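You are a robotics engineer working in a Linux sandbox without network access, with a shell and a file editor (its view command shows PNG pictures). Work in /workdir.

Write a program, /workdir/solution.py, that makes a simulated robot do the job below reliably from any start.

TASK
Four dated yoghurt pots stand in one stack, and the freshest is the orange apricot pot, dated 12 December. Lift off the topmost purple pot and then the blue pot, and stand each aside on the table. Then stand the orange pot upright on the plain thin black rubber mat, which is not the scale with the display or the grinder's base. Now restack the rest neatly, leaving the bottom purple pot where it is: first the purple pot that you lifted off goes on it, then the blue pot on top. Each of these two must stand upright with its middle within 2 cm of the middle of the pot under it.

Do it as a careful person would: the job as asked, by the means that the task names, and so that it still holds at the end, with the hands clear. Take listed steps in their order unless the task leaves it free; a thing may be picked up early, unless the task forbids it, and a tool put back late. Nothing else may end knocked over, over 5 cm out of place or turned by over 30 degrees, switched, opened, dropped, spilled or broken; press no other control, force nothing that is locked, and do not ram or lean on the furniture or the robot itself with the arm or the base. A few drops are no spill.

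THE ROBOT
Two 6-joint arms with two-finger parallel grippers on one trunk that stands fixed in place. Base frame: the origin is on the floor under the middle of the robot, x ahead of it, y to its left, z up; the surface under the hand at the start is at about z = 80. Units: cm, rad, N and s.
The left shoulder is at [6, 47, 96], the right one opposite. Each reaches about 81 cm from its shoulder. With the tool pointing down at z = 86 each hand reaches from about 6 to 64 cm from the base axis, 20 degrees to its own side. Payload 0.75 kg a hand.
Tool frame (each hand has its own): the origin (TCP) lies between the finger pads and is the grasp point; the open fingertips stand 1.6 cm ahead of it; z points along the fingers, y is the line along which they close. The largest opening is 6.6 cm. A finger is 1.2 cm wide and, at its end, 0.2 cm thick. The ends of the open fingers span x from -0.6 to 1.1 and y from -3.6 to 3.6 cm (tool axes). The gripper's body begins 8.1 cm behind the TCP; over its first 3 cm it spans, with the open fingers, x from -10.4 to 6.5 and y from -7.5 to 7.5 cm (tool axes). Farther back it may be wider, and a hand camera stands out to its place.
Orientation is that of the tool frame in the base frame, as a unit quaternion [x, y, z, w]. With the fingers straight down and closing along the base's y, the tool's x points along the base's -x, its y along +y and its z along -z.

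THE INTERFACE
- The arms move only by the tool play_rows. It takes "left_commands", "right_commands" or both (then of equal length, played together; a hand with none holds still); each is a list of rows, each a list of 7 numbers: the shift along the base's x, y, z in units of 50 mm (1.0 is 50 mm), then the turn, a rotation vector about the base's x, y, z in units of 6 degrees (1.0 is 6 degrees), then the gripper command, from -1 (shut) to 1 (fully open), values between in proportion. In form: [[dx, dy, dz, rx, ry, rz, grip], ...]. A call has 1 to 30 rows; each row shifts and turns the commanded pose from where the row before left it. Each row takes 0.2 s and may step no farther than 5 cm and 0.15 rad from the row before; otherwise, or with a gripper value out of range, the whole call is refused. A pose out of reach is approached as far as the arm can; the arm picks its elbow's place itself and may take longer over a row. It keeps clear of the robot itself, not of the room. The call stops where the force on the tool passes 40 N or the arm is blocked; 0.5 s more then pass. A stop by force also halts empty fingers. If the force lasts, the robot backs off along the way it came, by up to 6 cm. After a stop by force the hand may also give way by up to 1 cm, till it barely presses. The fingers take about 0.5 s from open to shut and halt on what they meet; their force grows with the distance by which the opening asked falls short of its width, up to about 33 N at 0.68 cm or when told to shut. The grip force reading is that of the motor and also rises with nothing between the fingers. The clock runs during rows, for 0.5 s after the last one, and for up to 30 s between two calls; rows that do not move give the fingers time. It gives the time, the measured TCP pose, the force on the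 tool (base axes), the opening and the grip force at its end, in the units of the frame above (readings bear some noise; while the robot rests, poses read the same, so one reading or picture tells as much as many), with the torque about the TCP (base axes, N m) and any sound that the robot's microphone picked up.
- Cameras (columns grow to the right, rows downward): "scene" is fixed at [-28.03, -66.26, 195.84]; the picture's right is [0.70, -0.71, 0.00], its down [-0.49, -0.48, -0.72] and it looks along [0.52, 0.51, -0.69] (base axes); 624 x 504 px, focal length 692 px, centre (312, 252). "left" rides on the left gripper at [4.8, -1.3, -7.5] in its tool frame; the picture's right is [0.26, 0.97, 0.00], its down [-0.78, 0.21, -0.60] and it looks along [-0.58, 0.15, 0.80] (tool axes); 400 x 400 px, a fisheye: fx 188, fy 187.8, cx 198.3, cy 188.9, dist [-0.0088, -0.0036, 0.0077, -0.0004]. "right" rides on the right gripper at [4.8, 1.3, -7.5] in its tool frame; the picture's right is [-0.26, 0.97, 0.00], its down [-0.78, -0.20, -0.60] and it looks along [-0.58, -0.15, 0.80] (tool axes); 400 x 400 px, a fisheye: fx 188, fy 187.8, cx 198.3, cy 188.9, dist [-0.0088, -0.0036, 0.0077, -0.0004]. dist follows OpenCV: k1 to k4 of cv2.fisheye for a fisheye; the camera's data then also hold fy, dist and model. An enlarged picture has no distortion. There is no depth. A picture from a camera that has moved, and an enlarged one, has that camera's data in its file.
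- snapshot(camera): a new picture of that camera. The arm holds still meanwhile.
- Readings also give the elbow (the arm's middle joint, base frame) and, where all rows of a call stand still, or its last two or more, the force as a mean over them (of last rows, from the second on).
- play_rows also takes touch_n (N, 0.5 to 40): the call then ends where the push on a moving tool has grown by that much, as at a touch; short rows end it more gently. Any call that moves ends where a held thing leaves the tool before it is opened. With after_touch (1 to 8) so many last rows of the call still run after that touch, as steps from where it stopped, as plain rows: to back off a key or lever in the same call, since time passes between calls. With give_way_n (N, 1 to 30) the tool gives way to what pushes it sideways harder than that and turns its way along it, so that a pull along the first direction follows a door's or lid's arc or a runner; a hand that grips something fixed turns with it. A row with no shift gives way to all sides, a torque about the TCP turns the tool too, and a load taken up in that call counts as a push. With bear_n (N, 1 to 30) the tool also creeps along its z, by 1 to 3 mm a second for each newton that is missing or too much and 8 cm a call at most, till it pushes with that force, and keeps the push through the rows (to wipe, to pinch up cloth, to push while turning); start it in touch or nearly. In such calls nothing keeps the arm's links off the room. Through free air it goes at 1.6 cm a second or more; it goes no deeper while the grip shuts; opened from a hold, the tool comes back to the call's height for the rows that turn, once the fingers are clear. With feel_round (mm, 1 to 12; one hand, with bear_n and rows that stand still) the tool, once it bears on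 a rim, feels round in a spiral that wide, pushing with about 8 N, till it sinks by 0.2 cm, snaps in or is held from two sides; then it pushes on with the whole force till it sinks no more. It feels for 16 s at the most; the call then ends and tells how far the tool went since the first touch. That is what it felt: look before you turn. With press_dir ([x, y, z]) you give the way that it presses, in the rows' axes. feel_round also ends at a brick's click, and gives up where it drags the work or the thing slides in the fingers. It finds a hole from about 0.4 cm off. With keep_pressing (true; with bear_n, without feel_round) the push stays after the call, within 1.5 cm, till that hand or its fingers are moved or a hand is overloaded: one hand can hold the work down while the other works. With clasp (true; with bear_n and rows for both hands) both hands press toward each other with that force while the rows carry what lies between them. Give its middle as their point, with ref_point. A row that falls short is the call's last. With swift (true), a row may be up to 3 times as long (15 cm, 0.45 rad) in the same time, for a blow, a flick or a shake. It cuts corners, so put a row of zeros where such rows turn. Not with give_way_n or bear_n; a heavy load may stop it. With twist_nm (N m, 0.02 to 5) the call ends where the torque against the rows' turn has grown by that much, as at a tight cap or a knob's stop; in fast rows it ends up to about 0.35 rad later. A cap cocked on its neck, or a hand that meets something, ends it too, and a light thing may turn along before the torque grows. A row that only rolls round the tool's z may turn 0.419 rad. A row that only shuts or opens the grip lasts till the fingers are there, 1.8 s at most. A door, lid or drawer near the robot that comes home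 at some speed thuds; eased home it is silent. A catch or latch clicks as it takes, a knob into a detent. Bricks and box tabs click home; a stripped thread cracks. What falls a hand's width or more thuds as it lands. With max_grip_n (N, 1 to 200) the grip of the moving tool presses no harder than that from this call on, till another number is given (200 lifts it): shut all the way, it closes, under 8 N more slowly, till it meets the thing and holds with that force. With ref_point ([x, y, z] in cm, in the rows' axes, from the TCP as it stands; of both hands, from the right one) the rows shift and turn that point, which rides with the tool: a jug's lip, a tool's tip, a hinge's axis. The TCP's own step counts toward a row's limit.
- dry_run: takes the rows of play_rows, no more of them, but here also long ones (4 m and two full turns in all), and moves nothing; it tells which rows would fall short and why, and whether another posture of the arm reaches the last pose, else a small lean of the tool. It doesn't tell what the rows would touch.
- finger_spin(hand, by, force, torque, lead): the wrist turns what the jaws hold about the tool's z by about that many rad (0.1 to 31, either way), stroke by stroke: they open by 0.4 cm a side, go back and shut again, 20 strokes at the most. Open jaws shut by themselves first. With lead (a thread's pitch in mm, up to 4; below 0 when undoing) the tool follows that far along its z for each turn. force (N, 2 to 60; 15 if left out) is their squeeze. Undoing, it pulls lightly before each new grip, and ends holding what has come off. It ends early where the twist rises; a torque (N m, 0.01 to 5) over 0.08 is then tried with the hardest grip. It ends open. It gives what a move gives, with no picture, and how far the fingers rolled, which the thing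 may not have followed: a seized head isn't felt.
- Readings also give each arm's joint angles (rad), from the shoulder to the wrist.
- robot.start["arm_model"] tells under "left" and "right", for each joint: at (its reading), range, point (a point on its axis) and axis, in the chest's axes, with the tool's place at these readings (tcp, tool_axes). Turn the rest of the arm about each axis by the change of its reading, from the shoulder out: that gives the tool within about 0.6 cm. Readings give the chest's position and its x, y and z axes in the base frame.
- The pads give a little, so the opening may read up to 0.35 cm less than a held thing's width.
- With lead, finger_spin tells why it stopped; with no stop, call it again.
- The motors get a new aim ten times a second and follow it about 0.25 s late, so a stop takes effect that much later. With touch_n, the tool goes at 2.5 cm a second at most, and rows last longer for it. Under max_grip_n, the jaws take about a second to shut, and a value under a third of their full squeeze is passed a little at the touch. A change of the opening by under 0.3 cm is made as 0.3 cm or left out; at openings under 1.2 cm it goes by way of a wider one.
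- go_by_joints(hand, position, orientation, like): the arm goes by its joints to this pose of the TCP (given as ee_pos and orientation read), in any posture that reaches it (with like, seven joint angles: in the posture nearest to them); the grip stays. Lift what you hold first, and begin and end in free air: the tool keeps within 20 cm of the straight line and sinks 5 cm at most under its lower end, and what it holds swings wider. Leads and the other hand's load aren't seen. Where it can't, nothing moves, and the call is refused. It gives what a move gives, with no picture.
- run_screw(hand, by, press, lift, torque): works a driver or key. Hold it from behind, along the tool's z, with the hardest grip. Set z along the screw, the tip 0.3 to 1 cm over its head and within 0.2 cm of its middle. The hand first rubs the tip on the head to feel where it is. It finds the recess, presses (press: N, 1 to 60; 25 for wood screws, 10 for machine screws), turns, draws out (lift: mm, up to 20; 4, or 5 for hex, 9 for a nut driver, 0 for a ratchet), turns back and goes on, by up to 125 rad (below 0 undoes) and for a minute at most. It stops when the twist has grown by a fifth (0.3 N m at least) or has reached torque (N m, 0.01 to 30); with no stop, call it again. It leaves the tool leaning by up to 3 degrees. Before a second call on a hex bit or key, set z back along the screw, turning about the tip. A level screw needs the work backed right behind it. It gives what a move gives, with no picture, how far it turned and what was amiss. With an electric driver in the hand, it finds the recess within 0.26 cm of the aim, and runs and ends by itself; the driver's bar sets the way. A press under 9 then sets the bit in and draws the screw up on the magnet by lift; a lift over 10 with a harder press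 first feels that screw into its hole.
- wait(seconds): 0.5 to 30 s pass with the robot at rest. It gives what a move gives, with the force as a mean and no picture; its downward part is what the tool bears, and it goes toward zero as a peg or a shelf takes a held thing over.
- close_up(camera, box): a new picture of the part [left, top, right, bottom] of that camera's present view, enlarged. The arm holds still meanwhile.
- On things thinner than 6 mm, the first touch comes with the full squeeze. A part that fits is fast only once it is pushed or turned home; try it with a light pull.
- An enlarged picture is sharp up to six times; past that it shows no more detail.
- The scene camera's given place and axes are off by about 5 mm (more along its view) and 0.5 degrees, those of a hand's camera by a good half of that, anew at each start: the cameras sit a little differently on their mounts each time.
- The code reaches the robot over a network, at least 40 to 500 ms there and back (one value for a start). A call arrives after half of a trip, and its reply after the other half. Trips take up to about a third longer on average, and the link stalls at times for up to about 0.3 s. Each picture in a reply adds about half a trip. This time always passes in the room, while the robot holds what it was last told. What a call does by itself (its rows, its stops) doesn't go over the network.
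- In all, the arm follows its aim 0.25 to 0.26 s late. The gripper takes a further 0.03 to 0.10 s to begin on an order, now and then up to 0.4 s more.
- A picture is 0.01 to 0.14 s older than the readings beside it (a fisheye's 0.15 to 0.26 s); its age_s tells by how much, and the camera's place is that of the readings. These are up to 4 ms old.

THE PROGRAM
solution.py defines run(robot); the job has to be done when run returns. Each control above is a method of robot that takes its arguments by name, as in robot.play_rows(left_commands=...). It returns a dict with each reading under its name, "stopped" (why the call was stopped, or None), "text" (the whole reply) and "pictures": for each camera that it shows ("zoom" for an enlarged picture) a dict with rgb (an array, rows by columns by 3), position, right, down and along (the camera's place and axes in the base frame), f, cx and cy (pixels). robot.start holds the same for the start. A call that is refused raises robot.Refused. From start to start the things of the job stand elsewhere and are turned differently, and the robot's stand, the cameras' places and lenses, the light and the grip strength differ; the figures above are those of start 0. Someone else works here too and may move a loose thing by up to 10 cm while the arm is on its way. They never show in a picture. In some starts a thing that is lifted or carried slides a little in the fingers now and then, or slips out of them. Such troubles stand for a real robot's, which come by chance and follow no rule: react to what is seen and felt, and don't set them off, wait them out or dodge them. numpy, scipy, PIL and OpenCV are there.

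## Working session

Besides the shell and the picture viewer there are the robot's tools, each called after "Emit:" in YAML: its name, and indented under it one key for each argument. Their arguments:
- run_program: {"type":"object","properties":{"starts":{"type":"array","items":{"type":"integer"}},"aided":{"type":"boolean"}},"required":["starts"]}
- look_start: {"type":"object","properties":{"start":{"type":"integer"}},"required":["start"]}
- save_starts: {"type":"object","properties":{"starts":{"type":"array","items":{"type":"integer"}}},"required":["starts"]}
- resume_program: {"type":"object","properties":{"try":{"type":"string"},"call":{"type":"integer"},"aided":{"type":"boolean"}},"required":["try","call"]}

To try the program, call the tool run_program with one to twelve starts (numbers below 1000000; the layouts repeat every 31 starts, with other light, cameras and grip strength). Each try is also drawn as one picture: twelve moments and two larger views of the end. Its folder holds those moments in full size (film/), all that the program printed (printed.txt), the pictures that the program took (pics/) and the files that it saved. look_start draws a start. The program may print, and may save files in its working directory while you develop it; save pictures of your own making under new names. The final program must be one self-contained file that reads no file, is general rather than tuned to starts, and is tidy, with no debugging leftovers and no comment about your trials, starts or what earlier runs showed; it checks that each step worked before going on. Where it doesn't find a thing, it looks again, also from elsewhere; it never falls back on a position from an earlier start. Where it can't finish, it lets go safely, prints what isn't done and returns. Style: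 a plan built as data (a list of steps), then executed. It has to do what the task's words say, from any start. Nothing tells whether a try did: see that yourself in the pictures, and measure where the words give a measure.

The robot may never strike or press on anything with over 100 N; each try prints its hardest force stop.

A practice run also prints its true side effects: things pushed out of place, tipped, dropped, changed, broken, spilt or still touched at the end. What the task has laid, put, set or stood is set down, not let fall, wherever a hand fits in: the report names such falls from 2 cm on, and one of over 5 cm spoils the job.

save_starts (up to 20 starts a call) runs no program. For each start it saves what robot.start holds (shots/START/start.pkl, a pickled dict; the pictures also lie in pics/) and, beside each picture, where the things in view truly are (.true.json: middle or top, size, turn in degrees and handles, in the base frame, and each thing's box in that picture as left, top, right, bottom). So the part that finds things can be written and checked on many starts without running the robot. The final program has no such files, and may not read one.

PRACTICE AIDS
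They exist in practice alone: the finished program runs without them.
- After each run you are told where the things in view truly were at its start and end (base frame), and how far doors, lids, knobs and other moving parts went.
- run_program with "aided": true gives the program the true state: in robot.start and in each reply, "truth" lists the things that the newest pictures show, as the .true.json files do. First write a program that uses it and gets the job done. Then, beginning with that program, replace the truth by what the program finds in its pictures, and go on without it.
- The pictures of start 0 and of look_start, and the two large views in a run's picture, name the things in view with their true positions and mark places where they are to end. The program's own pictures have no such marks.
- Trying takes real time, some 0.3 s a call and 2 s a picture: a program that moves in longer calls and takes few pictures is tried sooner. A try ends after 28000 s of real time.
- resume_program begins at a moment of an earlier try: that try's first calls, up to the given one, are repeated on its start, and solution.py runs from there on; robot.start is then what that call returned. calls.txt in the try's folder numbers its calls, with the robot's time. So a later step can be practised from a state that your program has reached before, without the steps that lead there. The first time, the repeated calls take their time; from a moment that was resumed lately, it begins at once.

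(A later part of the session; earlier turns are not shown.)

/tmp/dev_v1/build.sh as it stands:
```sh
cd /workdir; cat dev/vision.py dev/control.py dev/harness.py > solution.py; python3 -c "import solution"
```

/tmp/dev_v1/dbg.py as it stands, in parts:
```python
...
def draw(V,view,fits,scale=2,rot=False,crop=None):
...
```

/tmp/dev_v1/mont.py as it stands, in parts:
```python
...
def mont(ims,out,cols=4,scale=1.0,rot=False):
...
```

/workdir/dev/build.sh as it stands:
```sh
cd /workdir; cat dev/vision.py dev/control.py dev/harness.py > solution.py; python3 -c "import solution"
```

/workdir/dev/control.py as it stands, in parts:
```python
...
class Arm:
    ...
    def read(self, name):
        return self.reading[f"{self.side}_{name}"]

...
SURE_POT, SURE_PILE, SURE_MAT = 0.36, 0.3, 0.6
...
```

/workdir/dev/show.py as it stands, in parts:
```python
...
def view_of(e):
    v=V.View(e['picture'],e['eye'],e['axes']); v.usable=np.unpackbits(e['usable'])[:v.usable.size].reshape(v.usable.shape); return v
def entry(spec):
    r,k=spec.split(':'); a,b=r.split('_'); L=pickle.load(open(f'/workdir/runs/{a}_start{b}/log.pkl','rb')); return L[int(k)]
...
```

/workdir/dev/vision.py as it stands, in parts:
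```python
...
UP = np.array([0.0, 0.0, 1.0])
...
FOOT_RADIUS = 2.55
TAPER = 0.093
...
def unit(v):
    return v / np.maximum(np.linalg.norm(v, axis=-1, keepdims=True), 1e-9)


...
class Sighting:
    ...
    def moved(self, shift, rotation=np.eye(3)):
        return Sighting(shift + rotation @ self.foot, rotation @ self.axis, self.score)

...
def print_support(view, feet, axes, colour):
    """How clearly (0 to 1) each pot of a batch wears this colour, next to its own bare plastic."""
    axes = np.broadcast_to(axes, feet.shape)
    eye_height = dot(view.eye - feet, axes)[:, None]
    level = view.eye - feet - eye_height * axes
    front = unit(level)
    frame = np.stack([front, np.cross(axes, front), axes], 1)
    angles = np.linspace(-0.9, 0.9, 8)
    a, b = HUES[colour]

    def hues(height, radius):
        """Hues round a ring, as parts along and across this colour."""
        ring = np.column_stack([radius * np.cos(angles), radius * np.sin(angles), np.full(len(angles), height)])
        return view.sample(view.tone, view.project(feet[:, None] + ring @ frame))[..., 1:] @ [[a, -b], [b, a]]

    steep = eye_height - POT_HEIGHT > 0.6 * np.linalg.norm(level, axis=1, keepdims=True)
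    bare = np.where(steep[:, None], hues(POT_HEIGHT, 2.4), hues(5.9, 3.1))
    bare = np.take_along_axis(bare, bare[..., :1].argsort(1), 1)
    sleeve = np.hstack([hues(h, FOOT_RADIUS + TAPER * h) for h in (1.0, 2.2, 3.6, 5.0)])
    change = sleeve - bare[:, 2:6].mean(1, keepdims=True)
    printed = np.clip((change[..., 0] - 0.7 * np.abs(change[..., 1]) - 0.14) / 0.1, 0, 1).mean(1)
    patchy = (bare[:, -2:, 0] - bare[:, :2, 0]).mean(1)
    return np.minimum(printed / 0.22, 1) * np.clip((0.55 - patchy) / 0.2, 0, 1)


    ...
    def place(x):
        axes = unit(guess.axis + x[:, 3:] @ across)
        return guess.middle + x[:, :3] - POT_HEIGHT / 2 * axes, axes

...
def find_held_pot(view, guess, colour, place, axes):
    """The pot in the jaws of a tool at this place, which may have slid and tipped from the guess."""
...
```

```bash
cd /workdir; cat dev/control.py; cat dev/harness.py
```

```text
# ---------------------------------------------------------------- arms

class Trouble(Exception):
    """A step went wrong in a way that another attempt may mend."""


class FellShort(Trouble):
    """The arm could not take a commanded pose."""


# The lid is wider than the jaws, so a pot is taken from the side, just steeply enough for the
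# hand camera to clear the table.
PITCH = math.radians(34)
PITCH_RANGE = np.radians([26, 80])
GRIP_HEIGHT = 3.3
GRIP_LEAD = 0.3
GRIP_FORCE = 12.0
PIVOT_FORCE = 6.0
HELD_GAP = (4.6, 6.45)
MIN_RADIUS = 34.0
DEAD_ANGLE = np.array([0.001, 0.002, 0.002, 0.006, 0.02])
MAX_LEAD = 0.06
STRAIGHT_WRIST = 0.025


def tool_frame(shoulder, pose):
    """Place and axes of the tool for a pose (azimuth, radius, z, pitch, roll) about the shoulder."""
    azimuth, radius, z, pitch, roll = pose
    ahead = np.array([math.cos(azimuth), math.sin(azimuth), 0.0])
    aside = np.cross(UP, ahead)
    along = math.cos(pitch) * ahead - math.sin(pitch) * UP
    axes = turn(roll * along) @ np.column_stack([np.cross(aside, along), aside, along])
    return np.array([*shoulder[:2], z]) + radius * ahead, axes


class Arm:
    """One arm, steered in the upright plane through its shoulder so that the wrist never flips."""

    def __init__(self, robot, side):
        self.robot, self.side, self.reading = robot, side, robot.start
        model = robot.start["arm_model"][side]
        chain = np.array([*model["point"][1::2], model["tcp"]])
        self.shoulder = chain[0] + robot.start["chest position"]
        self.links = np.linalg.norm(np.diff(chain, axis=0), axis=1)
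        self.skew = np.zeros(5)  # true pose less read pose, learnt from upright pots
        self.leads = {}  # command less reading for each joint, way of motion and load
        self.aim = self.pose()
        self.home = self.aim * [1, 1, 1, 1, 0]
        self.parked = True
        self.grip = 1.0
        self.held = None  # the pot in the jaws, in the tool frame
        self.table_z = TABLE_Z  # the table's height as this arm measures it
        self.mount_score = -1.0
        self.calibrate(robot.start["pictures"][side])

    # -- where it is

    def read(self, name):
        return self.reading[f"{self.side}_{name}"]

    def read_frame(self):
        return np.array(self.read("ee_pos")), Rotation.from_quat(self.read("orientation")).as_matrix()

    def polar(self, point):
        dx, dy = point[:2] - self.shoulder[:2]
        return np.array([math.atan2(dy, dx), math.hypot(dx, dy), point[2]])

    @property
    def ahead(self):
        return unit((self.read("ee_pos") - self.shoulder) * [1, 1, 0])

    def frame(self):
        place, axes = self.read_frame()
        return place, turn(self.skew[3] * np.cross(UP, self.ahead)) @ axes @ turn(self.skew[4] * UP)

    def pose(self):
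        place, axes = self.frame()
        pitch = math.atan2(-axes[2, 2], axes[:, 2] @ self.ahead)
        level = tool_frame(self.shoulder, [*self.polar(place), pitch, 0])[1]
        roll = math.atan2(-axes[:, 1] @ level[:, 0], axes[:, 1] @ level[:, 1])
        return np.array([*self.polar(place), pitch, roll])

    def joints(self, pose):
        """Swing, shoulder, elbow, wrist and roll angles that give a pose."""
        azimuth, radius, z, pitch, roll = pose
        upper, fore, hand = self.links
        out, rise = radius - hand * math.cos(pitch), z - self.shoulder[2] + hand * math.sin(pitch)
        bend = math.acos(np.clip((out ** 2 + rise ** 2 - upper ** 2 - fore ** 2) / (2 * upper * fore), -1, 1))
        lift = math.atan2(rise, out) + math.atan2(fore * math.sin(bend), upper + fore * math.cos(bend))
        return np.array([azimuth, lift, bend, pitch + lift - bend, roll])

    def pose_of(self, joints):
        azimuth, lift, bend, wrist, roll = joints
        slopes = np.array([lift, lift - bend, lift - bend - wrist])
        return np.array([azimuth, self.links @ np.cos(slopes), self.shoulder[2] + self.links @ np.sin(slopes),
                         -slopes[2], roll])

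    def miss(self, goal):
        """How far the goal lies to the side, ahead and above."""
        return np.abs((goal - self.pose())[:3] * [goal[1], 1, 1])

    # -- moving

    def play(self, rows, **options):
        try:
            self.reading = self.robot.play_rows(**{f"{self.side}_commands": rows}, **options)
        except self.robot.Refused as refusal:
            self.aim = self.pose() - self.skew
            raise Trouble(f"a move of the {self.side} arm was refused: {refusal}") from None
        self.parked = False
        if self.reading["stopped"] or "out of reach" in self.reading["text"]:
            self.aim, self.leads = self.pose() - self.skew, {}
            if self.reading["stopped"]:
                raise Trouble(f"the {self.side} arm was stopped: {self.reading['stopped']}")
            raise FellShort(f"a pose is out of the {self.side} arm's reach")
        if self.held and not self.grips():
            raise Trouble(f"the pot has left the {self.side} hand")

    def steer(self, *aims, speed=4.0):
        """Lead the commanded pose through these poses, easing in and out of each leg."""
        poses = [self.aim]
        for aim in aims:
            start = poses[-1]
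            span = aim - start
            length = math.hypot(span[0] * max(aim[1], start[1]), span[1], span[2])
            angle = math.hypot(abs(span[0]) + abs(span[4]), span[3])
            count = math.ceil(1.58 * max(length / speed, angle / 0.12, 0.1))
            poses += [start + span * (1 - math.cos(math.pi * (i + 1) / count)) / 2 for i in range(count)]
        for pose in poses[1:-1]:
            wrist = self.joints(pose)[3]
            if abs(wrist) < STRAIGHT_WRIST:  # a row that ends on the wrist's singularity would flip it
                pose[3] += math.copysign(STRAIGHT_WRIST, wrist) - wrist
        frames = [tool_frame(self.shoulder, pose) for pose in poses]
        rows = [[*((p1 - p0) / 5).tolist(), *(Rotation.from_matrix(a1 @ a0.T).as_rotvec(degrees=True) / 6).tolist(),
                 self.grip] for (p0, a0), (p1, a1) in zip(frames, frames[1:])]
        self.aim = poses[-1]
        for i in range(0, len(rows), 30):
            self.play(rows[i:i + 30])

    def nudge(self, out=0.0, up=0.0, pitch=0.0):
        self.steer(self.aim + [0, out, up, pitch, 0], speed=1.0)

    def glide(self, goal, speed=4.0):
        """One pass to the goal, each joint's command leading it by what its friction needs."""
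        loaded = self.held is not None
        start, end = self.joints(self.pose() - self.skew), self.joints(goal - self.skew)
        old = self.joints(self.aim) - start
        ways = np.sign(end - start) * (np.abs(end - start) > DEAD_ANGLE)
        lead = np.array([self.leads.get((joint, way, loaded), self.leads.get((joint, way, False), old[joint]))
                         for joint, way in enumerate(ways)])
        aims = [start + 0.2 * old + 0.8 * lead] if np.abs(end - start)[1:4].max() > 0.04 else []
        self.steer(*map(self.pose_of, aims + [end + lead]), speed=speed)
        now = self.joints(self.pose() - self.skew)
        stuck = np.abs(now - start) < 0.25 * np.abs(end - start)
        lead = np.clip(self.joints(self.aim) - now + stuck * ways * 0.0015, -MAX_LEAD, MAX_LEAD)
        self.leads.update({(joint, way, loaded): lead[joint] for joint, way in enumerate(ways) if way})
        note("  glide", self.side, "to", goal, "lead", 100*lead[:4], "err", (self.pose() - goal) * [goal[1], 1, 1, 57, 57])

    def go(self, goal, within=(1.2, 1.5, 1.2), speed=4.0):
        """Move to the goal and correct until the readings are there."""
        for _ in range(6):
            with suppress(FellShort):
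                self.glide(goal, speed)
                if (self.miss(goal) <= within).all():
                    return
        if self.miss(goal).max() > 2.5:
            raise Trouble(f"the {self.side} arm does not reach its goal")

    def settle_at_home(self):
        """Put the commanded pose exactly back into the arm's plane."""
        place, axes = tool_frame(self.shoulder, self.home)
        with suppress(self.robot.Refused):
            self.reading = self.robot.go_by_joints(
                hand=self.side, position=place.tolist(), orientation=Rotation.from_matrix(axes).as_quat().tolist(),
                like=list(self.robot.start[f"{self.side}_joint angles"]))
            self.aim = self.home.copy()
        self.parked = True

    def set_grip(self, grip, force=GRIP_FORCE):
        self.grip = grip
        self.play([[0.0] * 6 + [grip]] * 3, max_grip_n=force)

    def grips(self):
        return self.grip < 0 and HELD_GAP[0] < self.read("finger_gap") < HELD_GAP[1]

    # -- looking

    def calibrate(self, picture):
        place, axes = self.read_frame()
        eye, eye_axes, score = fit_mount(picture, (picture["position"] - place) @ axes, View(picture).axes @ axes)
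        if score > self.mount_score:
            self.eye, self.eye_axes, self.mount_score = eye, eye_axes, score

    def look(self):
        """A picture from the hand, with the fingers left out."""
        picture = self.robot.snapshot(camera=self.side)["pictures"][self.side]
        if self.mount_score < 0.6 and self.grip == 1:
            self.calibrate(picture)
        place, axes = self.frame()
        view = View(picture, place + axes @ self.eye, self.eye_axes @ axes.T)
        for side in (1, -1):
            view.hide(place + finger_hull(side, self.read("finger_gap")) @ axes.T)
        return view

    def to_tool(self, pot):
        place, axes = self.frame()
        return pot.moved(-place @ axes, axes.T)

    def learn_skew(self, pot):
        """Correct pitch and roll by the seeming lean of a standing pot; return that pot, corrected too."""
        local = self.to_tool(pot)
        hinges = np.array([np.cross(UP, self.ahead), self.frame()[1][:, 2]])[:, :2]
        self.skew[3:] += np.linalg.solve(hinges @ hinges.T + 0.5 * np.eye(2), hinges @ np.cross(pot.axis, UP)[:2])
        return local.moved(*self.frame())

    # -- handling a pot

    def carried(self):
        return self.held.moved(*self.frame())

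    def hang(self):
        """How far the hand and its load reach below the TCP."""
        return self.frame()[0][2] - pot_hull(self.carried())[:, 2].min() if self.held else 1.6

    def facing(self, point, back=0.0, above=0.0, pitch=PITCH):
        """The pose that stands this far short of a point and above it."""
        azimuth, radius, z = self.polar(point)
        return np.array([azimuth, max(radius - back, MIN_RADIUS), z + above, pitch, 0.0])

    def grip_pose(self, pot, back=0.0, above=0.0, pitch=PITCH):
        return self.facing(pot.at(GRIP_HEIGHT), back + GRIP_LEAD, above, pitch)

    def hover_pose(self, spot, back=0.0, above=0.0):
        """The pose that holds the pot over a spot, as upright as the wrist can make it."""
        pitch = (math.atan2(-self.held.axis[2], -self.held.axis[0]) + 4.5) % (2 * math.pi) - 4.5
        pitch = float(np.clip(pitch, *PITCH_RANGE))
        hanging = self.held.moved(0, tool_frame(self.shoulder, self.facing(spot, pitch=pitch))[1])
        return self.facing(spot - [*hanging.foot[:2], pot_hull(hanging)[:, 2].min()], back, above, pitch)

    def touch_down(self, spot, doubt):
        """Lower the pot in small steps until it stops sinking; the spot's height may be off by doubt."""
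        floor = self.hover_pose(spot)
        self.go(floor + [0, 0, doubt + 0.6, 0, 0], within=(0.25, 0.35, 0.6), speed=1.0)
        self.glide(np.array([*floor[:2], min(self.pose()[2] - 0.4, floor[2] + doubt), *floor[3:]]), speed=1.0)
        heights = [self.pose()[2] - floor[2]]
        while heights[-1] > -doubt - 1.2 and len(heights) < 25:
            self.nudge(up=-0.3)
            heights.append(self.pose()[2] - floor[2])
            note("down", heights[-1], "F", np.array(self.read("contact_force")))
            steps = 2 if heights[-1] < 0.5 or heights[0] - heights[-1] > 0.3 else 4
            if len(heights) > steps and heights[-1 - steps] - heights[-1] < 0.1 * steps:
                return
        raise Trouble("the pot met nothing to stand on")


# ---------------------------------------------------------------- the job

@dataclass(frozen=True)
class Step:
    pot: str
    onto: str
    lasts: bool = False  # whether it must still hold at the end


STACK = [("bottom purple", "purple"), ("orange", "orange"), ("blue", "blue"), ("upper purple", "purple")]
PLAN = [
    Step("upper purple", onto="table"),
    Step("blue", onto="table"),
    Step("orange", onto="mat", lasts=True),
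    Step("upper purple", onto="bottom purple", lasts=True),
    Step("blue", onto="upper purple", lasts=True),
]

ATTEMPTS = 14
SURE_POT, SURE_PILE, SURE_MAT = 0.36, 0.3, 0.6
WIDE = 13.0  # a thing may have been moved since it was last seen
UPRIGHT = math.radians(7)
MAX_OFFSET = 1.3
MAT_MARGIN = 3.2
CLEARANCE = 3.0
FIRST_LOOK = dict(back=11.0, above=12.0, pitch=math.radians(48))
# Stops on the way to a grip: distance short of it, and the miss allowed to the side, ahead and above.
APPROACH = [(7.0, (0.9, 1.2, 1.0)), (4.0, (0.5, 0.9, 0.8)), (2.0, (0.28, 0.7, 0.6)), (0.0, (0.25, 0.45, 0.45))]
# Poses for looking over the table: azimuth toward the other arm, radius, z, pitch.
VANTAGES = [(0.85, 32, 116, 1.0), (0.35, 32, 116, 1.0), (0.6, 44, 114, 1.15), (1.15, 42, 114, 1.1)]


@dataclass(eq=False)
class Pot:
    name: str
    colour: str
    place: Sighting = None
    support: str = "table"  # or "mat", another pot's name, or the side of the hand that holds it
    lost: bool = False


class Job:
    def __init__(self, robot):
        self.robot = robot
        self.arms = {side: Arm(robot, side) for side in ("left", "right")}
        self.pots = {name: Pot(name, colour) for name, colour in STACK}
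        self.mat = None
        self.done = set()
        for arm in self.arms.values():
            arm.settle_at_home()

    # -- what stands where

    def on(self, support):
        return next((pot for pot in self.pots.values() if pot.support == support), None)

    def pile(self, pot):
        """The pots in one pile with this one, bottom first."""
        while pot.support in self.pots:
            pot = self.pots[pot.support]
        pile = [pot]
        while self.on(pile[-1].name):
            pile.append(self.on(pile[-1].name))
        return pile

    def obstacles(self):
        return [pot for pot in self.pots.values() if pot.place and pot.support not in self.arms]

    def is_done(self, step):
        pot = self.pots[step.pot]
        return step in self.done and (not step.lasts or (pot.support == step.onto and not pot.lost))

    # -- getting about

    def travel(self, arm, goal):
        """Up, across and down to the goal, high enough to clear the pots along the way."""
        now = arm.pose()
        path = np.array([tool_frame(arm.shoulder, pose - [0, back, 0, 0, 0])[0][:2]
                         for pose in np.linspace(now, goal, 20) for back in (0, 8)])
        tops = [pot_hull(pot.place)[:, 2].max() for pot in self.obstacles()
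< truncated lines 338-398 >
...e) is not None)
        note("sight", reach, pot.name, "d", seen.middle - pot.place.middle, "at", seen.foot, "lean", np.degrees(seen.axis[:2]), seen.score, fit=(view, seen, pot.colour))
        if seen.score < SURE_POT or seen.lean > 2.5 * UPRIGHT:
            pot.lost = True
            raise Trouble(f"the {pot.name} pot does not stand where it was")
        shift = arm.learn_skew(seen).middle - pot.place.middle
        pile = self.pile(pot)
        for member in pile:
            member.place = member.place.moved(shift)
        arm.table_z = pile[0].place.foot[2] - MAT_THICKNESS * (pile[0].support == "mat")
        return seen

    def locate(self, arm, pot):
        """Look down on a pot from where no shift of it can put it in the hand's way."""
        for _ in range(3):
            self.travel(arm, arm.grip_pose(pot.place, **FIRST_LOOK))
            view, before = arm.look(), pot.place.middle
            seen = self.sight(arm, pot, WIDE, view)
            if np.linalg.norm(pot.place.middle - before) < 5:
                break
        view.hide(pot_hull(seen), 3)
        return view

    def sight_held(self, arm):
        """Measure how the pot sits in the jaws now; return the view with that pot left out."""
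        pot, view = self.on(arm.side), arm.look()
        seen = find_held_pot(view, arm.carried(), pot.colour, *arm.frame())
        note("held", seen.middle - arm.carried().middle, "lean", np.degrees(seen.axis[:2]), seen.score, "gap", arm.read("finger_gap"), fit=(view, seen, pot.colour))
        if seen.score >= 0.8 * SURE_POT:
            arm.held = arm.to_tool(seen)
        view.hide(pot_hull(arm.carried()), 3)
        return view

    def sight_mat(self, arm, view):
        mat = find_mat(view, self.mat.middle, (WIDE, WIDE), arm.table_z + np.array([-1.2, 0.0, 1.2]))
        note("mat", mat.middle, mat.score, "was", self.mat.middle, fit=(view, None, None))
        self.mat = mat if mat.score >= SURE_MAT else None
        if self.mat is None:
            raise Trouble("the mat does not lie where it was")

    # -- picking and placing

    def pick(self, arm, pot):
        self.locate(arm, pot)
        for back, allowed in APPROACH:
            for _ in range(5):
                arm.go(arm.grip_pose(pot.place, back, 0.07 * back), np.multiply(allowed, 0.6), speed=min(1 + back / 3, 3))
                self.sight(arm, pot, 1.6 + 0.3 * back)
                miss = arm.miss(arm.grip_pose(pot.place, back, 0.07 * back))
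                note("miss", back, miss)
                if (miss < allowed).all():
                    break
            if (miss > np.multiply(allowed, 2)).any():
                raise Trouble(f"the hand does not line up with the {pot.name} pot")
        self.lift(arm, pot)

    def lift(self, arm, pot):
        arm.set_grip(-1.0)
        note("gap", arm.read("finger_gap"), arm.read("grip_force"))
        if not arm.grips():
            raise Trouble(f"the {pot.name} pot is not between the fingers")
        arm.held, pot.support = arm.to_tool(pot.place), arm.side
        arm.go(arm.pose() + [0, 0, CLEARANCE + 0.4, 0, 0], within=(0.8, 1.0, 0.8), speed=1.5)
        self.sight_held(arm)

    def release(self, arm, support):
        pot = self.on(arm.side)
        pot.place, pot.support = Sighting(arm.carried().foot, UP), support
        arm.nudge(up=0.5)
        arm.held = None
        arm.set_grip(1.0)
        arm.glide(arm.pose() + [0, -3.5, 0.3, 0, 0], speed=1.2)
        arm.go(arm.grip_pose(pot.place, back=9.0, above=1.0), speed=2.5)

    def set_down(self, arm, spot, support):
        """Stand the pot on something flat, rocking it upright on its foot's edge if it has tipped."""
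        self.travel(arm, arm.hover_pose(spot, above=3.5))
        self.sight_held(arm)
        arm.touch_down(spot, doubt=1.2)
        self.sight_held(arm)
        if 1.3 * UPRIGHT < arm.carried().lean < math.pi / 3:
            arm.set_grip(-1.0, PIVOT_FORCE)
            for _ in range(10):
                tip = arm.carried().axis @ arm.ahead
                if abs(tip) < 0.8 * UPRIGHT:
                    break
                arm.nudge(out=-np.clip(3 * tip, -0.7, 0.7), up=-0.1, pitch=0.25 * (PITCH - arm.pose()[3]))
                note("pivot", arm.pose(), "F", np.array(arm.read("contact_force")))
                self.sight_held(arm)
        self.release(arm, support)

    def likely_spots(self, arm):
        """Places on the table within easy reach that leave the hand room beside the other things, best first."""
        base = self.pots[STACK[0][0]].place.foot
        spots = table_grid(base + [6, 0, 0], (12, 40), 1.5, arm.table_z)
        where = np.array([arm.polar(spot) for spot in spots])
        cost = np.linalg.norm(spots - base, axis=1) + 3 * np.abs(where[:, 1] - 51)
        for pot in self.obstacles():
            azimuth, radius, _ = arm.polar(pot.place.middle)
            aside = np.abs(where[:, 0] - azimuth) * np.minimum(where[:, 1], radius)
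            cost += 30 * np.maximum(13 - aside, 0) * (np.abs(where[:, 1] - radius) < 24)
        if self.mat:
            cost += 30 * np.maximum([self.mat.margin(spot) + 8 for spot in spots], 0)
        order = np.argsort(cost)
        return spots[order[cost[order] < cost.min() + 35]]

    def put_on_table(self, arm):
        spots, rated = self.likely_spots(arm), []
        disc = (np.linalg.norm(lattice((6, MAP_STEP), (6, MAP_STEP)), axis=1) <= 6).reshape(25, 25)
        while len(spots) and len(rated) < 3 and max(rated, default=[0])[0] < 0.95:
            self.travel(arm, arm.hover_pose(spots[0], back=11.0, above=11.0))
            view = self.sight_held(arm)
            plan = TableMap(view, spots[0], (16, 16), arm.table_z)
            near = np.linalg.norm(spots - spots[0], axis=1) < 9
            cells = np.round((spots[near] - plan.cells[0, 0])[:, :2] / MAP_STEP).astype(int)
            bare = np.minimum(plan.mean(plan.wood, disc)[tuple(cells.T)], 0.95)
            rated.append((bare.max(), tuple(spots[near][bare.argmax()])))
            note("spot", spots[0], "bare", bare[0], rated[-1][0], np.array(rated[-1][1]), fit=(view, None, None))
            spots = spots[~near]
        self.set_down(arm, np.array(max(rated)[1]), "table")

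    def put_on_mat(self, arm):
        for _ in range(3):
            before = self.mat.middle
            self.travel(arm, arm.hover_pose(before, back=14.0, above=12.0))
            self.sight_mat(arm, self.sight_held(arm))
            if np.linalg.norm(self.mat.middle - before) < 5:
                break
        lengthwise = turn(self.mat.yaw * UP)[:, 0]
        spots = [self.mat.middle + shift * lengthwise for shift in (0, -3, 3)]
        room = [min([15] + [np.linalg.norm((pot.place.foot - spot)[:2]) for pot in self.obstacles()]) for spot in spots]
        spot = spots[int(np.argmax(room))]
        self.set_down(arm, np.array([*spot[:2], (spot[2] + arm.table_z + MAT_THICKNESS) / 2]), "mat")

    def put_on_pot(self, arm, under):
        def check_hold():
            if arm.carried().lean > UPRIGHT:
                arm.go(arm.hover_pose(under.place.top, above=CLEARANCE + 1), speed=1.5)
                self.sight_held(arm)
            if arm.carried().lean > UPRIGHT:
                raise Trouble(f"the {self.on(arm.side).name} pot has tipped in the fingers")

        self.travel(arm, arm.hover_pose(under.place.top, back=6.0, above=5.0))
        self.sight(arm, under, WIDE, self.sight_held(arm))
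        for _ in range(3):
            arm.go(arm.hover_pose(under.place.top, above=CLEARANCE), within=(0.4, 0.5, 0.6), speed=1.5)
            self.sight(arm, under, 2.5, self.sight_held(arm))
            if np.linalg.norm((arm.carried().foot - under.place.top)[:2]) < 1.0:
                break
        check_hold()
        arm.touch_down(under.place.top, doubt=0.5)
        self.sight_held(arm)
        offset = arm.carried().foot - under.place.top
        note("offset", offset)
        if arm.carried().lean > UPRIGHT or np.linalg.norm(offset[:2]) > MAX_OFFSET or offset[2] > 1.0:
            raise Trouble(f"the {self.on(arm.side).name} pot does not sit squarely on the {under.name} pot")
        self.release(arm, under.name)

    def check(self, arm, step):
        """See from the hand that the pot stands upright where the step wants it."""
        pot = self.pots[step.pot]
        if step.onto == "mat":
            self.sight_mat(arm, self.locate(arm, pot))
            note("margin", self.mat.margin(pot.place.foot))
            if self.mat.margin(pot.place.foot) < MAT_MARGIN:
                raise Trouble(f"the {pot.name} pot is not well on the mat")
            return
        view = arm.look()
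        seen = self.sight(arm, pot, 3.5, view)
        if step.onto in self.pots:
            under = self.pots[step.onto]
            below = find_pot(view, Sighting(seen.foot - POT_HEIGHT * seen.axis, seen.axis), under.colour, 3.0, True)
            offset = np.linalg.norm(np.cross(seen.middle - below.middle, unit(seen.axis + below.axis)))
            note("below", offset, below.score, np.degrees(angle_between(seen.axis, below.axis)), fit=(view, below, under.colour))
            if below.score < SURE_POT or offset > MAX_OFFSET:
                raise Trouble(f"the {pot.name} pot does not stand squarely on the {under.name} pot")

    # -- the plan

    def carry_out(self, step):
        note("STEP", step)
        self.done.discard(step)
        pot, under = self.pots[step.pot], self.pots.get(step.onto)
        for needed in filter(None, (pot, under)):
            if self.on(needed.name) not in (None, pot):
                self.carry_out(Step(self.on(needed.name).name, onto="table"))
        goal = under.place.foot if under else self.mat.middle if step.onto == "mat" else self.likely_spots(self.arms["left"])[0]
        arm = self.arm_for(pot.place.foot, goal)
        self.pick(arm, pot)
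        if under:
            self.put_on_pot(arm, under)
        elif step.onto == "mat":
            self.put_on_mat(arm)
        else:
            self.put_on_table(arm)
        self.check(arm, step)
        self.done.add(step)

    def inspect(self, step):
        """Check again, at the end, that a step still holds."""
        note("INSPECT", step)
        self.done.discard(step)
        pot = self.pots[step.pot]
        arm = self.arm_for(pot.place.foot)
        if step.onto in self.pots:
            if arm.miss(arm.grip_pose(pot.place, back=9.0))[:2].max() > 3:
                self.locate(arm, self.pile(pot)[-1])
            self.travel(arm, arm.grip_pose(pot.place, back=9.0, above=1.0))
        self.check(arm, step)
        self.done.add(step)

    def free_hands(self):
        """After trouble: set down what is still held, let go, back away and park."""
        for arm in self.arms.values():
            pot = self.on(arm.side)
            if pot and arm.grips():
                self.sight_held(arm)
                self.put_on_table(arm)
                self.sight(arm, pot, 3.5)
            elif pot:
                arm.held, pot.support, pot.lost = None, "table", True
                pot.place = Sighting(np.array([*arm.frame()[0][:2], arm.table_z]), UP)
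            if arm.grip < 1:
                arm.set_grip(1.0)
            near = [pot for pot in self.obstacles() if np.linalg.norm(pot.place.middle - arm.frame()[0]) < 6.5]
            if near and arm.pose()[3] < 1.0:
                arm.go(arm.pose() + [0, -8, 0.5, 0, 0], speed=1.5)
            self.park(arm)

    def update_world(self):
        if not all(pot.place for pot in self.pots.values()):
            self.find_stack()
        for pot in self.pots.values():
            if pot.lost:
                self.find_lost(pot)
        if self.mat is None:
            self.mat = self.search("mat", find_mat, SURE_MAT)

    def work_through(self, plan):
        for _ in range(ATTEMPTS):
            try:
                self.free_hands()
                self.update_world()
                while not all(map(self.is_done, plan)):
                    self.carry_out(next(step for step in plan if not self.is_done(step)))
                for step in reversed(plan):
                    if step.lasts:
                        self.inspect(step)
                return
            except Trouble as trouble:
                note("TROUBLE", trouble)
                print("Trouble:", trouble)
                if "no search" in str(trouble):
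                    for view in self.views():
                        note("lostview", fit=(view, None, None))
                    return

    def leave(self):
        for _ in range(3):
            with suppress(Trouble):
                return self.free_hands()


def run(robot):
    job = Job(robot)
    try:
        job.work_through(PLAN)
    finally:
        job.leave()
    for step in PLAN:
        if not job.is_done(step):
            print(f"Not done: the {step.pot} pot onto the {step.onto}")


import pickle as _pickle, traceback as _tb, time as _time
_LOG=[]; _TXT=[]; _STATE={'n':0,'truth':None,'clock':0}
np.set_printoptions(precision=2,suppress=True,linewidth=200)
def note(*a,fit=None):
    line=' '.join(('%.2f'%x if isinstance(x,float) else str(x)) for x in a)
    if fit is not None:
        v=fit[0]; _LOG.append(dict(n=_STATE['n'],line=line,picture=v.picture,eye=v.eye,axes=v.axes,usable=np.packbits(v.usable),fit=None if fit[1] is None else (fit[1].foot,fit[1].axis,fit[1].score),colour=fit[2],truth=_STATE['truth'],extra=fit[3:],reading=_STATE.get('reading')))
        line='#%d '%(len(_LOG)-1)+line
    _TXT.append('[%d %.0fs] '%(_STATE['n'],_STATE['clock'])+line)
class _Spy:
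    def __init__(s,r): s._r=r; s.start=r.start; s.Refused=r.Refused; s._pots={}
    def __getattr__(s,k):
        f=getattr(s._r,k)
        def g(**kw):
            _STATE['n']+=1; _t=_time.time(); r=f(**kw); _STATE[k]=_STATE.get(k,0)+_time.time()-_t; _STATE['clock']=r.get('clock',_STATE['clock'])
            _STATE['reading']={a:b for a,b in r.items() if a.startswith(('left_','right_'))} or _STATE.get('reading')
            if r.get('stopped'): note('STOPPED',r['stopped'])
            ex=[l for l in r['text'].split('\n') if k=='play_rows' and not l.startswith(('clock','left_','right_','chest','head','left joints','right joints'))]
            if ex: note('TEXT',ex)
            if r.get('truth') is not None:
                _STATE['truth']=t=[(x['name'][:3],x['centre'],x.get('tilt'),x.get('yaw')) for x in r['truth'] if x['name'] in('yoghurt pot','tamping mat')]
                if r['pictures']: note('   truth',' '.join('%s%s/%s'%(a[0],str(b).replace(' ',''),c) for a,b,c,d in sorted(t,key=lambda q:(q[0],-q[1][2]))))
            return r
        return g
_run=run
def run(robot):
    try: _run(_Spy(robot))
    except Exception: note(_tb.format_exc()); print(_tb.format_exc()[-400:])
    note('WALL',{k:round(v) for k,v in _STATE.items() if k not in('truth','reading')})
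    _pickle.dump(_LOG,open('log.pkl','wb')); open('notes.txt','w').write('\n'.join(_TXT)+'\n')
```

```bash
cd /workdir; sed -n 330,405p dev/control.py; cat dev/show.py dev/dbg.py dev/t7.py dev/errs.py dev/mont.py
```

```text
    # -- getting about

    def travel(self, arm, goal):
        """Up, across and down to the goal, high enough to clear the pots along the way."""
        now = arm.pose()
        path = np.array([tool_frame(arm.shoulder, pose - [0, back, 0, 0, 0])[0][:2]
                         for pose in np.linspace(now, goal, 20) for back in (0, 8)])
        tops = [pot_hull(pot.place)[:, 2].max() for pot in self.obstacles()
                if np.linalg.norm(path - pot.place.middle[:2], axis=1).min() < 12]
        lowest = TABLE_Z + (15 if min(now[1], goal[1]) < MIN_RADIUS - 1 else 5)
        high = max([lowest] + tops) + CLEARANCE + arm.hang()
        if arm.miss(goal)[:2].max() > 2:
            if now[2] < high - 0.8:
                arm.go(np.array([*now[:2], high, *now[3:]]))
            if goal[2] < high - 0.8:
                arm.go(np.array([*goal[:2], high, *goal[3:]]))
        arm.go(goal)

    def park(self, arm):
        if not arm.parked:
            self.travel(arm, arm.home + arm.skew)
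            arm.settle_at_home()

    def use(self, arm):
        for other in self.arms.values():
            if other is not arm:
                self.park(other)
        return arm

    def arm_for(self, *points):
        """The arm with the easiest reach to all these points; the other one is parked."""
        return self.use(min(self.arms.values(), key=lambda arm: max(
            abs(arm.polar(point)[1] - 52) for point in points) - 6 * (not arm.parked)))

    # -- finding things

    def views(self):
        """Pictures of the table, first from the scene camera and then from the hands."""
        for arm in self.arms.values():
            self.park(arm)
        yield View(self.robot.snapshot(camera="scene")["pictures"]["scene"])
        for vantages in (VANTAGES[:2], VANTAGES[2:]):
            for arm in self.arms.values():
                for azimuth, *rest in vantages:
                    self.travel(self.use(arm), np.array([-np.sign(arm.shoulder[1]) * azimuth, *rest, 0.0]))
                    yield arm.look()

    def search(self, what, find, sure):
        for view in self.views():
            found = find(view)
            note("search", what, found, fit=(view, None, None))
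            if found and found.score >= sure:
                return found
        raise Trouble(f"the {what} is nowhere to be seen")

    def find_stack(self):
        colours = [colour for _, colour in STACK]
        foot = self.search("stack", lambda view: find_pile(view, colours), SURE_PILE).foot
        support = "table"
        for level, pot in enumerate(self.pots.values()):
            pot.place, pot.support, support = Sighting(foot + level * POT_HEIGHT * UP, UP), support, pot.name

    def find_lost(self, pot):
        raise Trouble("no search yet")

    def sight(self, arm, pot, reach, view=None):
        """Measure a standing pot's place with the hand camera; its pile is taken to move with it."""
        view = view or arm.look()
        seen = find_pot(view, pot.place, pot.colour, reach, covered=self.on(pot.name) is not None)
        note("sight", reach, pot.name, "d", seen.middle - pot.place.middle, "at", seen.foot, "lean", np.degrees(seen.axis[:2]), seen.score, fit=(view, seen, pot.colour))
        if seen.score < SURE_POT or seen.lean > 2.5 * UPRIGHT:
            pot.lost = True
            raise Trouble(f"the {pot.name} pot does not stand where it was")
        shift = arm.learn_skew(seen).middle - pot.place.middle
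        pile = self.pile(pot)
        for member in pile:
import sys,pickle; sys.path.insert(0,'/workdir/dev')
import numpy as np, vision as V
from dbg import draw, mont
def view_of(e):
    v=V.View(e['picture'],e['eye'],e['axes']); v.usable=np.unpackbits(e['usable'])[:v.usable.size].reshape(v.usable.shape); return v
def entry(spec):
    r,k=spec.split(':'); a,b=r.split('_'); L=pickle.load(open(f'/workdir/runs/{a}_start{b}/log.pkl','rb')); return L[int(k)]
if __name__=='__main__':
    ims=[]
    for spec in sys.argv[1:]:
        e=entry(spec); v=view_of(e)
        ims.append(draw(V,v,[] if e['fit'] is None else [(V.Sighting(*e['fit']),e['colour'],False)],1,rot='dist' in e['picture']))
    mont(ims,'/tmp/a.png',4)
import cv2, numpy as np, pickle
from mont import mont
def draw(V,view,fits,scale=2,rot=False,crop=None):
    im=cv2.resize((255*(view.rgb/255)**.7).astype(np.uint8),None,fx=scale,fy=scale,interpolation=cv2.INTER_CUBIC)
    allp=[]
    for f,col,cov in fits:
        P,T,S,W=V.pot_outline(f.foot[None],f.axis,view.eye,col,cov)
        uv=view.project(P[0]); ok=view.sample(view.usable,uv[None])[0]>0; allp.append(uv)
        for (u,v),w,o in zip(uv,W[0],ok):
            if w>0 and abs(u)<5000 and abs(v)<5000: cv2.circle(im,(int((u+.5)*scale),int((v+.5)*scale)),1,(0,255,0) if o else (255,0,0),-1)
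    if crop and allp:
        c=np.vstack(allp); c=(c.min(0)+c.max(0))/2*scale; im=cv2.getRectSubPix(im,(crop,crop),(float(c[0]),float(c[1])))
    return np.ascontiguousarray(im[::-1,::-1]) if rot else im
import sys,glob,time; sys.path.insert(0,'/workdir/dev')
from show import *
from vision import *
np.set_printoptions(precision=2,suppress=True,linewidth=200)
rng=np.random.default_rng(0); ims=[]
for spec in sys.argv[1:]:
    e=entry(spec); v=view_of(e); f=Sighting(*e['fit']); far='far' in e['line']
    R=[find_pot(v,Sighting(f.foot+rng.uniform(-1,1,3)*([4,4,1] if far else [1,1,.5]),unit(f.axis+rng.normal(0,.03,3))),e['colour'],11 if far else 2.5) for _ in range(6)]
    print(spec,[(round(float((r.middle-f.middle)@unit(f.middle-v.eye)),1),round(float(r.score),2)) for r in R])
    r=min(R,key=lambda r:r.score); f=max(R,key=lambda r:r.score)
    ims+=[draw(V,v,[(x,e['colour'],False)],3 if far or 'placed' in e['line'] else 2,True,400) for x in (f,r)]
mont(ims,'/tmp/a.png',4)
import sys,pickle; sys.path.insert(0,'/workdir/dev')
import numpy as np
np.set_printoptions(precision=1,suppress=True,linewidth=200)
for spec in sys.argv[1:]:
    a,b=spec.split('_'); L=pickle.load(open(f'/workdir/runs/{a}_start{b}/log.pkl','rb')); print('==',spec)
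    for k,e in enumerate(L):
        if e['fit'] is None: continue
        f,ax,sc=e['fit']; m=f+3.36*ax
        side='right' if e['colour']=='orange' else 'left'
        T=np.array([t[1] for t in e['truth'] if t[0]=='yog']); t=T[np.linalg.norm(T-m,axis=1).argmin()]
        sh=np.array([6,47 if side=='left' else -47]); ah=np.array([*(t[:2]-sh),0]); r=np.linalg.norm(ah); ah/=r; sd=np.cross([0,0,1],ah)
        al=e['picture']['along']; q=[np.arctan2(e['picture']['position'][1]-sh[1],e['picture']['position'][0]-sh[0])]
        print(k,side[0],e['line'][:14].ljust(14),'r%.0f side %5.1f ahead %5.1f z %5.1f | lean %4.1f %4.1f | %.2f az %.1f'%(r,(m-t)@sd,(m-t)@ah,(m-t)[2],57.3*ax@ah,57.3*ax@sd,sc,57.3*q[0]))
import sys,glob
from PIL import Image
def mont(ims,out,cols=4,scale=1.0,rot=False):
    ims=[Image.fromarray(i) if not isinstance(i,Image.Image) else i for i in ims]
    if rot: ims=[i.rotate(180) for i in ims]
    ims=[i.resize((int(i.width*scale),int(i.height*scale)),Image.BICUBIC) for i in ims]
    w=max(i.width for i in ims);h=max(i.height for i in ims)
    W=Image.new('RGB',(w*min(cols,len(ims)),h*((len(ims)+cols-1)//cols)))
    for k,i in enumerate(ims): W.paste(i,((k%cols)*w,(k//cols)*h))
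    W.save(out)
```

```bash
cd /workdir; cat > dev/t9.py <<'E'
import sys,glob,time; sys.path.insert(0,'/workdir/dev')
from show import *
from vision import *
from scipy.spatial.transform import Rotation
np.set_printoptions(precision=2,suppress=True,linewidth=200)
ims=[]
for spec in sys.argv[1:]:
    e=entry(spec); v=view_of(e); r=e['reading']
    side='left' if e['colour']!='orange' else 'right'
    if r is None: print('no reading'); 
    # tool frame from camera
    sy=-1 if side=='left' else 1
    cam=np.array([[0.26*-sy,0.97,0],[-0.78,-0.21*sy,-0.6],[-0.58,-0.15*sy,0.8]])
    u,_,vt=np.linalg.svd(v.axes.T@cam); axes=u@vt; place=v.eye-axes@[4.8,1.3*sy,-7.5]
    guess=Sighting(place+0.3*unit(axes[:,2]*[1,1,0])-3.3*UP,UP)
    t=time.process_time(); f=find_held_pot(v,guess,e['colour'],place,axes)
    loc=f.moved(-place@axes,axes.T)
    h=-loc.foot@loc.axis
    print(spec,e['line'][:60],'->',np.degrees(f.lean).round(1),round(f.score,2),'h',h.round(2),'off',(loc.foot+h*loc.axis),'t %.1f'%(time.process_time()-t))
    ims.append(draw(V,v,[(f,e['colour'],False)],1,True))
mont(ims,'/tmp/a.png',4)
E
grep -n "held" runs/008_start14/notes.txt | cut -c1-160; grep -n "held" runs/007_start10/notes.txt | cut -c1-160; python3 dev/t9.py 008_14:11 007_10:4
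```

```text
23:[14 20s] #4 held [-0.06 -0.06  0.01] lean [0.15 0.05] 0.65 gap 5.61
26:[16 25s] #5 held [0.04 0.03 0.01] lean [ 0.71 -0.06] 0.64 gap 5.61
54:[36 53s] #11 held [ 0.33 -0.   -0.06] lean [ 2.69 -5.12] 0.32 gap 5.84
55:[36 53s] TROUBLE held pot unclear
19:[12 17s] #3 held [ 0.    0.29 -0.  ] lean [ 1.51 -0.3 ] 0.66 gap 5.59
22:[14 21s] #4 held [-0.79 -0.18 -0.68] lean [ 3.2  -0.02] 0.32 gap 5.82
008_14:11 held [ 0.33 -0.   -0.06] lean [ 2.69 -5.12] 0.32 gap 5.84 -> 64.0 0.63 h 6.11 off [-0.82 -0.16 -1.39] t 0.7Traceback (most recent call last):
  File "/workdir/dev/t9.py", line 8, in <module>
    e=entry(spec); v=view_of(e); r=e['reading']
                                   ~^^^^^^^^^^^
KeyError: 'reading'
```

```bash
cd /workdir; sed -i "s/; r=e\['reading'\]//; /no reading/d" dev/t9.py; python3 dev/t9.py 008_14:11 007_10:4 007_10:3 008_14:4
```

```text
008_14:11 held [ 0.33 -0.   -0.06] lean [ 2.69 -5.12] 0.32 gap 5.84 -> 64.0 0.63 h 6.11 off [-0.82 -0.16 -1.39] t 0.7
007_10:4 held [-0.79 -0.18 -0.68] lean [ 3.2  -0.02] 0.32 gap 5.82 -> 39.5 0.62 h 5.54 off [-0.12  0.12 -1.38] t 0.8
007_10:3 held [ 0.    0.29 -0.  ] lean [ 1.51 -0.3 ] 0.66 gap 5.59 -> 2.7 0.61 h 3.13 off [ 0.16  0.09 -0.24] t 0.7
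008_14:4 held [-0.06 -0.06  0.01] lean [0.15 0.05] 0.65 gap 5.61 -> 3.3 0.61 h 3.14 off [ 0.1   0.03 -0.14] t 0.7
```

View /tmp/a.png

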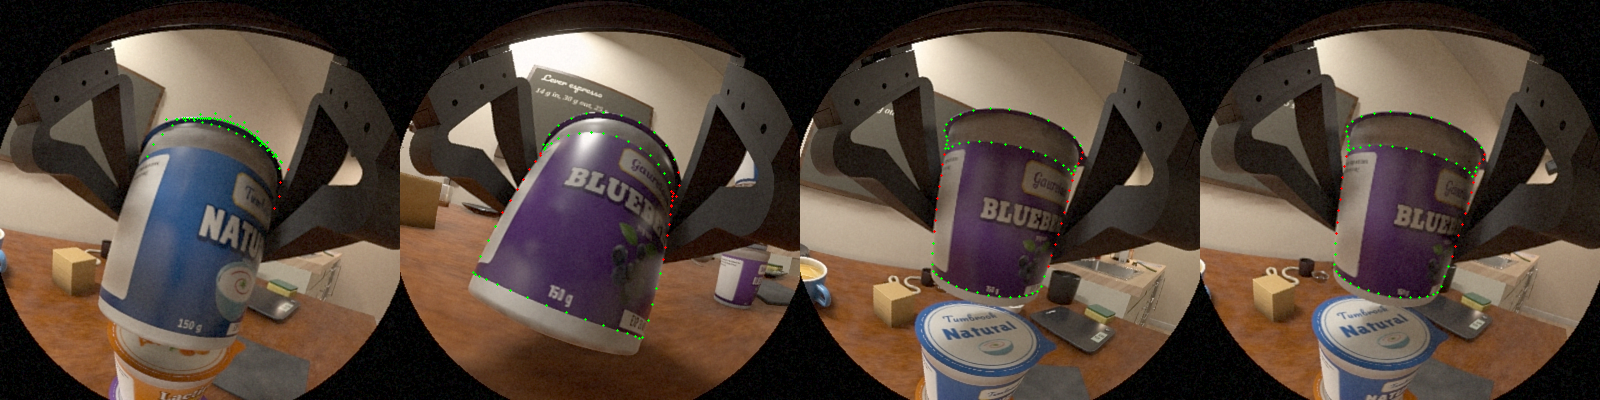

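```bash
cd /workdir; python3 - <<'E'
p='dev/vision.py'; s=open(p).read()
s=s.replace("""    front = unit(level)
    frame = np.stack([front, np.cross(axes, front), axes], 1)
    angles = np.linspace(-0.9, 0.9, 8)
""","""    distance, front = np.linalg.norm(level, axis=1, keepdims=True), unit(level)
    frame = np.stack([front, np.cross(axes, front), axes], 1)
    angles = np.linspace(-0.9, 0.9, 8)
""")
s=s.replace("0.6 * np.linalg.norm(level, axis=1, keepdims=True)\n    bare","0.6 * distance\n    bare")
s=s.replace("""    return np.minimum(printed / 0.22, 1) * np.clip((0.55 - patchy) / 0.2, 0, 1)
""","""    in_sight = np.clip(distance - FOOT_RADIUS - TAPER * eye_height - 0.6, 0, 1)[:, 0]
    return np.minimum(printed / 0.22, 1) * np.clip((0.55 - patchy) / 0.2, 0, 1) * in_sight
""")
open(p,'w').write(s)
p='dev/control.py'; s=open(p).read()
s=s.replace("SURE_POT, SURE_PILE, SURE_MAT = 0.36, 0.3, 0.6","SURE_POT, SURE_PILE, SURE_MAT = 0.36, 0.24, 0.6")
open(p,'w').write(s)
E
python3 dev/t9.py 008_14:11 007_10:4 007_10:3 008_14:4; sh dev/build.sh
```

```text
008_14:11 held [ 0.33 -0.   -0.06] lean [ 2.69 -5.12] 0.32 gap 5.84 -> 23.8 0.56 h 4.94 off [ 0.2   0.05 -1.09] t 0.7
007_10:4 held [-0.79 -0.18 -0.68] lean [ 3.2  -0.02] 0.32 gap 5.82 -> 39.5 0.62 h 5.54 off [-0.12  0.12 -1.38] t 0.8
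007_10:3 held [ 0.    0.29 -0.  ] lean [ 1.51 -0.3 ] 0.66 gap 5.59 -> 2.7 0.61 h 3.13 off [ 0.16  0.09 -0.24] t 0.7
008_14:4 held [-0.06 -0.06  0.01] lean [0.15 0.05] 0.65 gap 5.61 -> 3.3 0.61 h 3.14 off [ 0.1   0.03 -0.14] t 0.8
```

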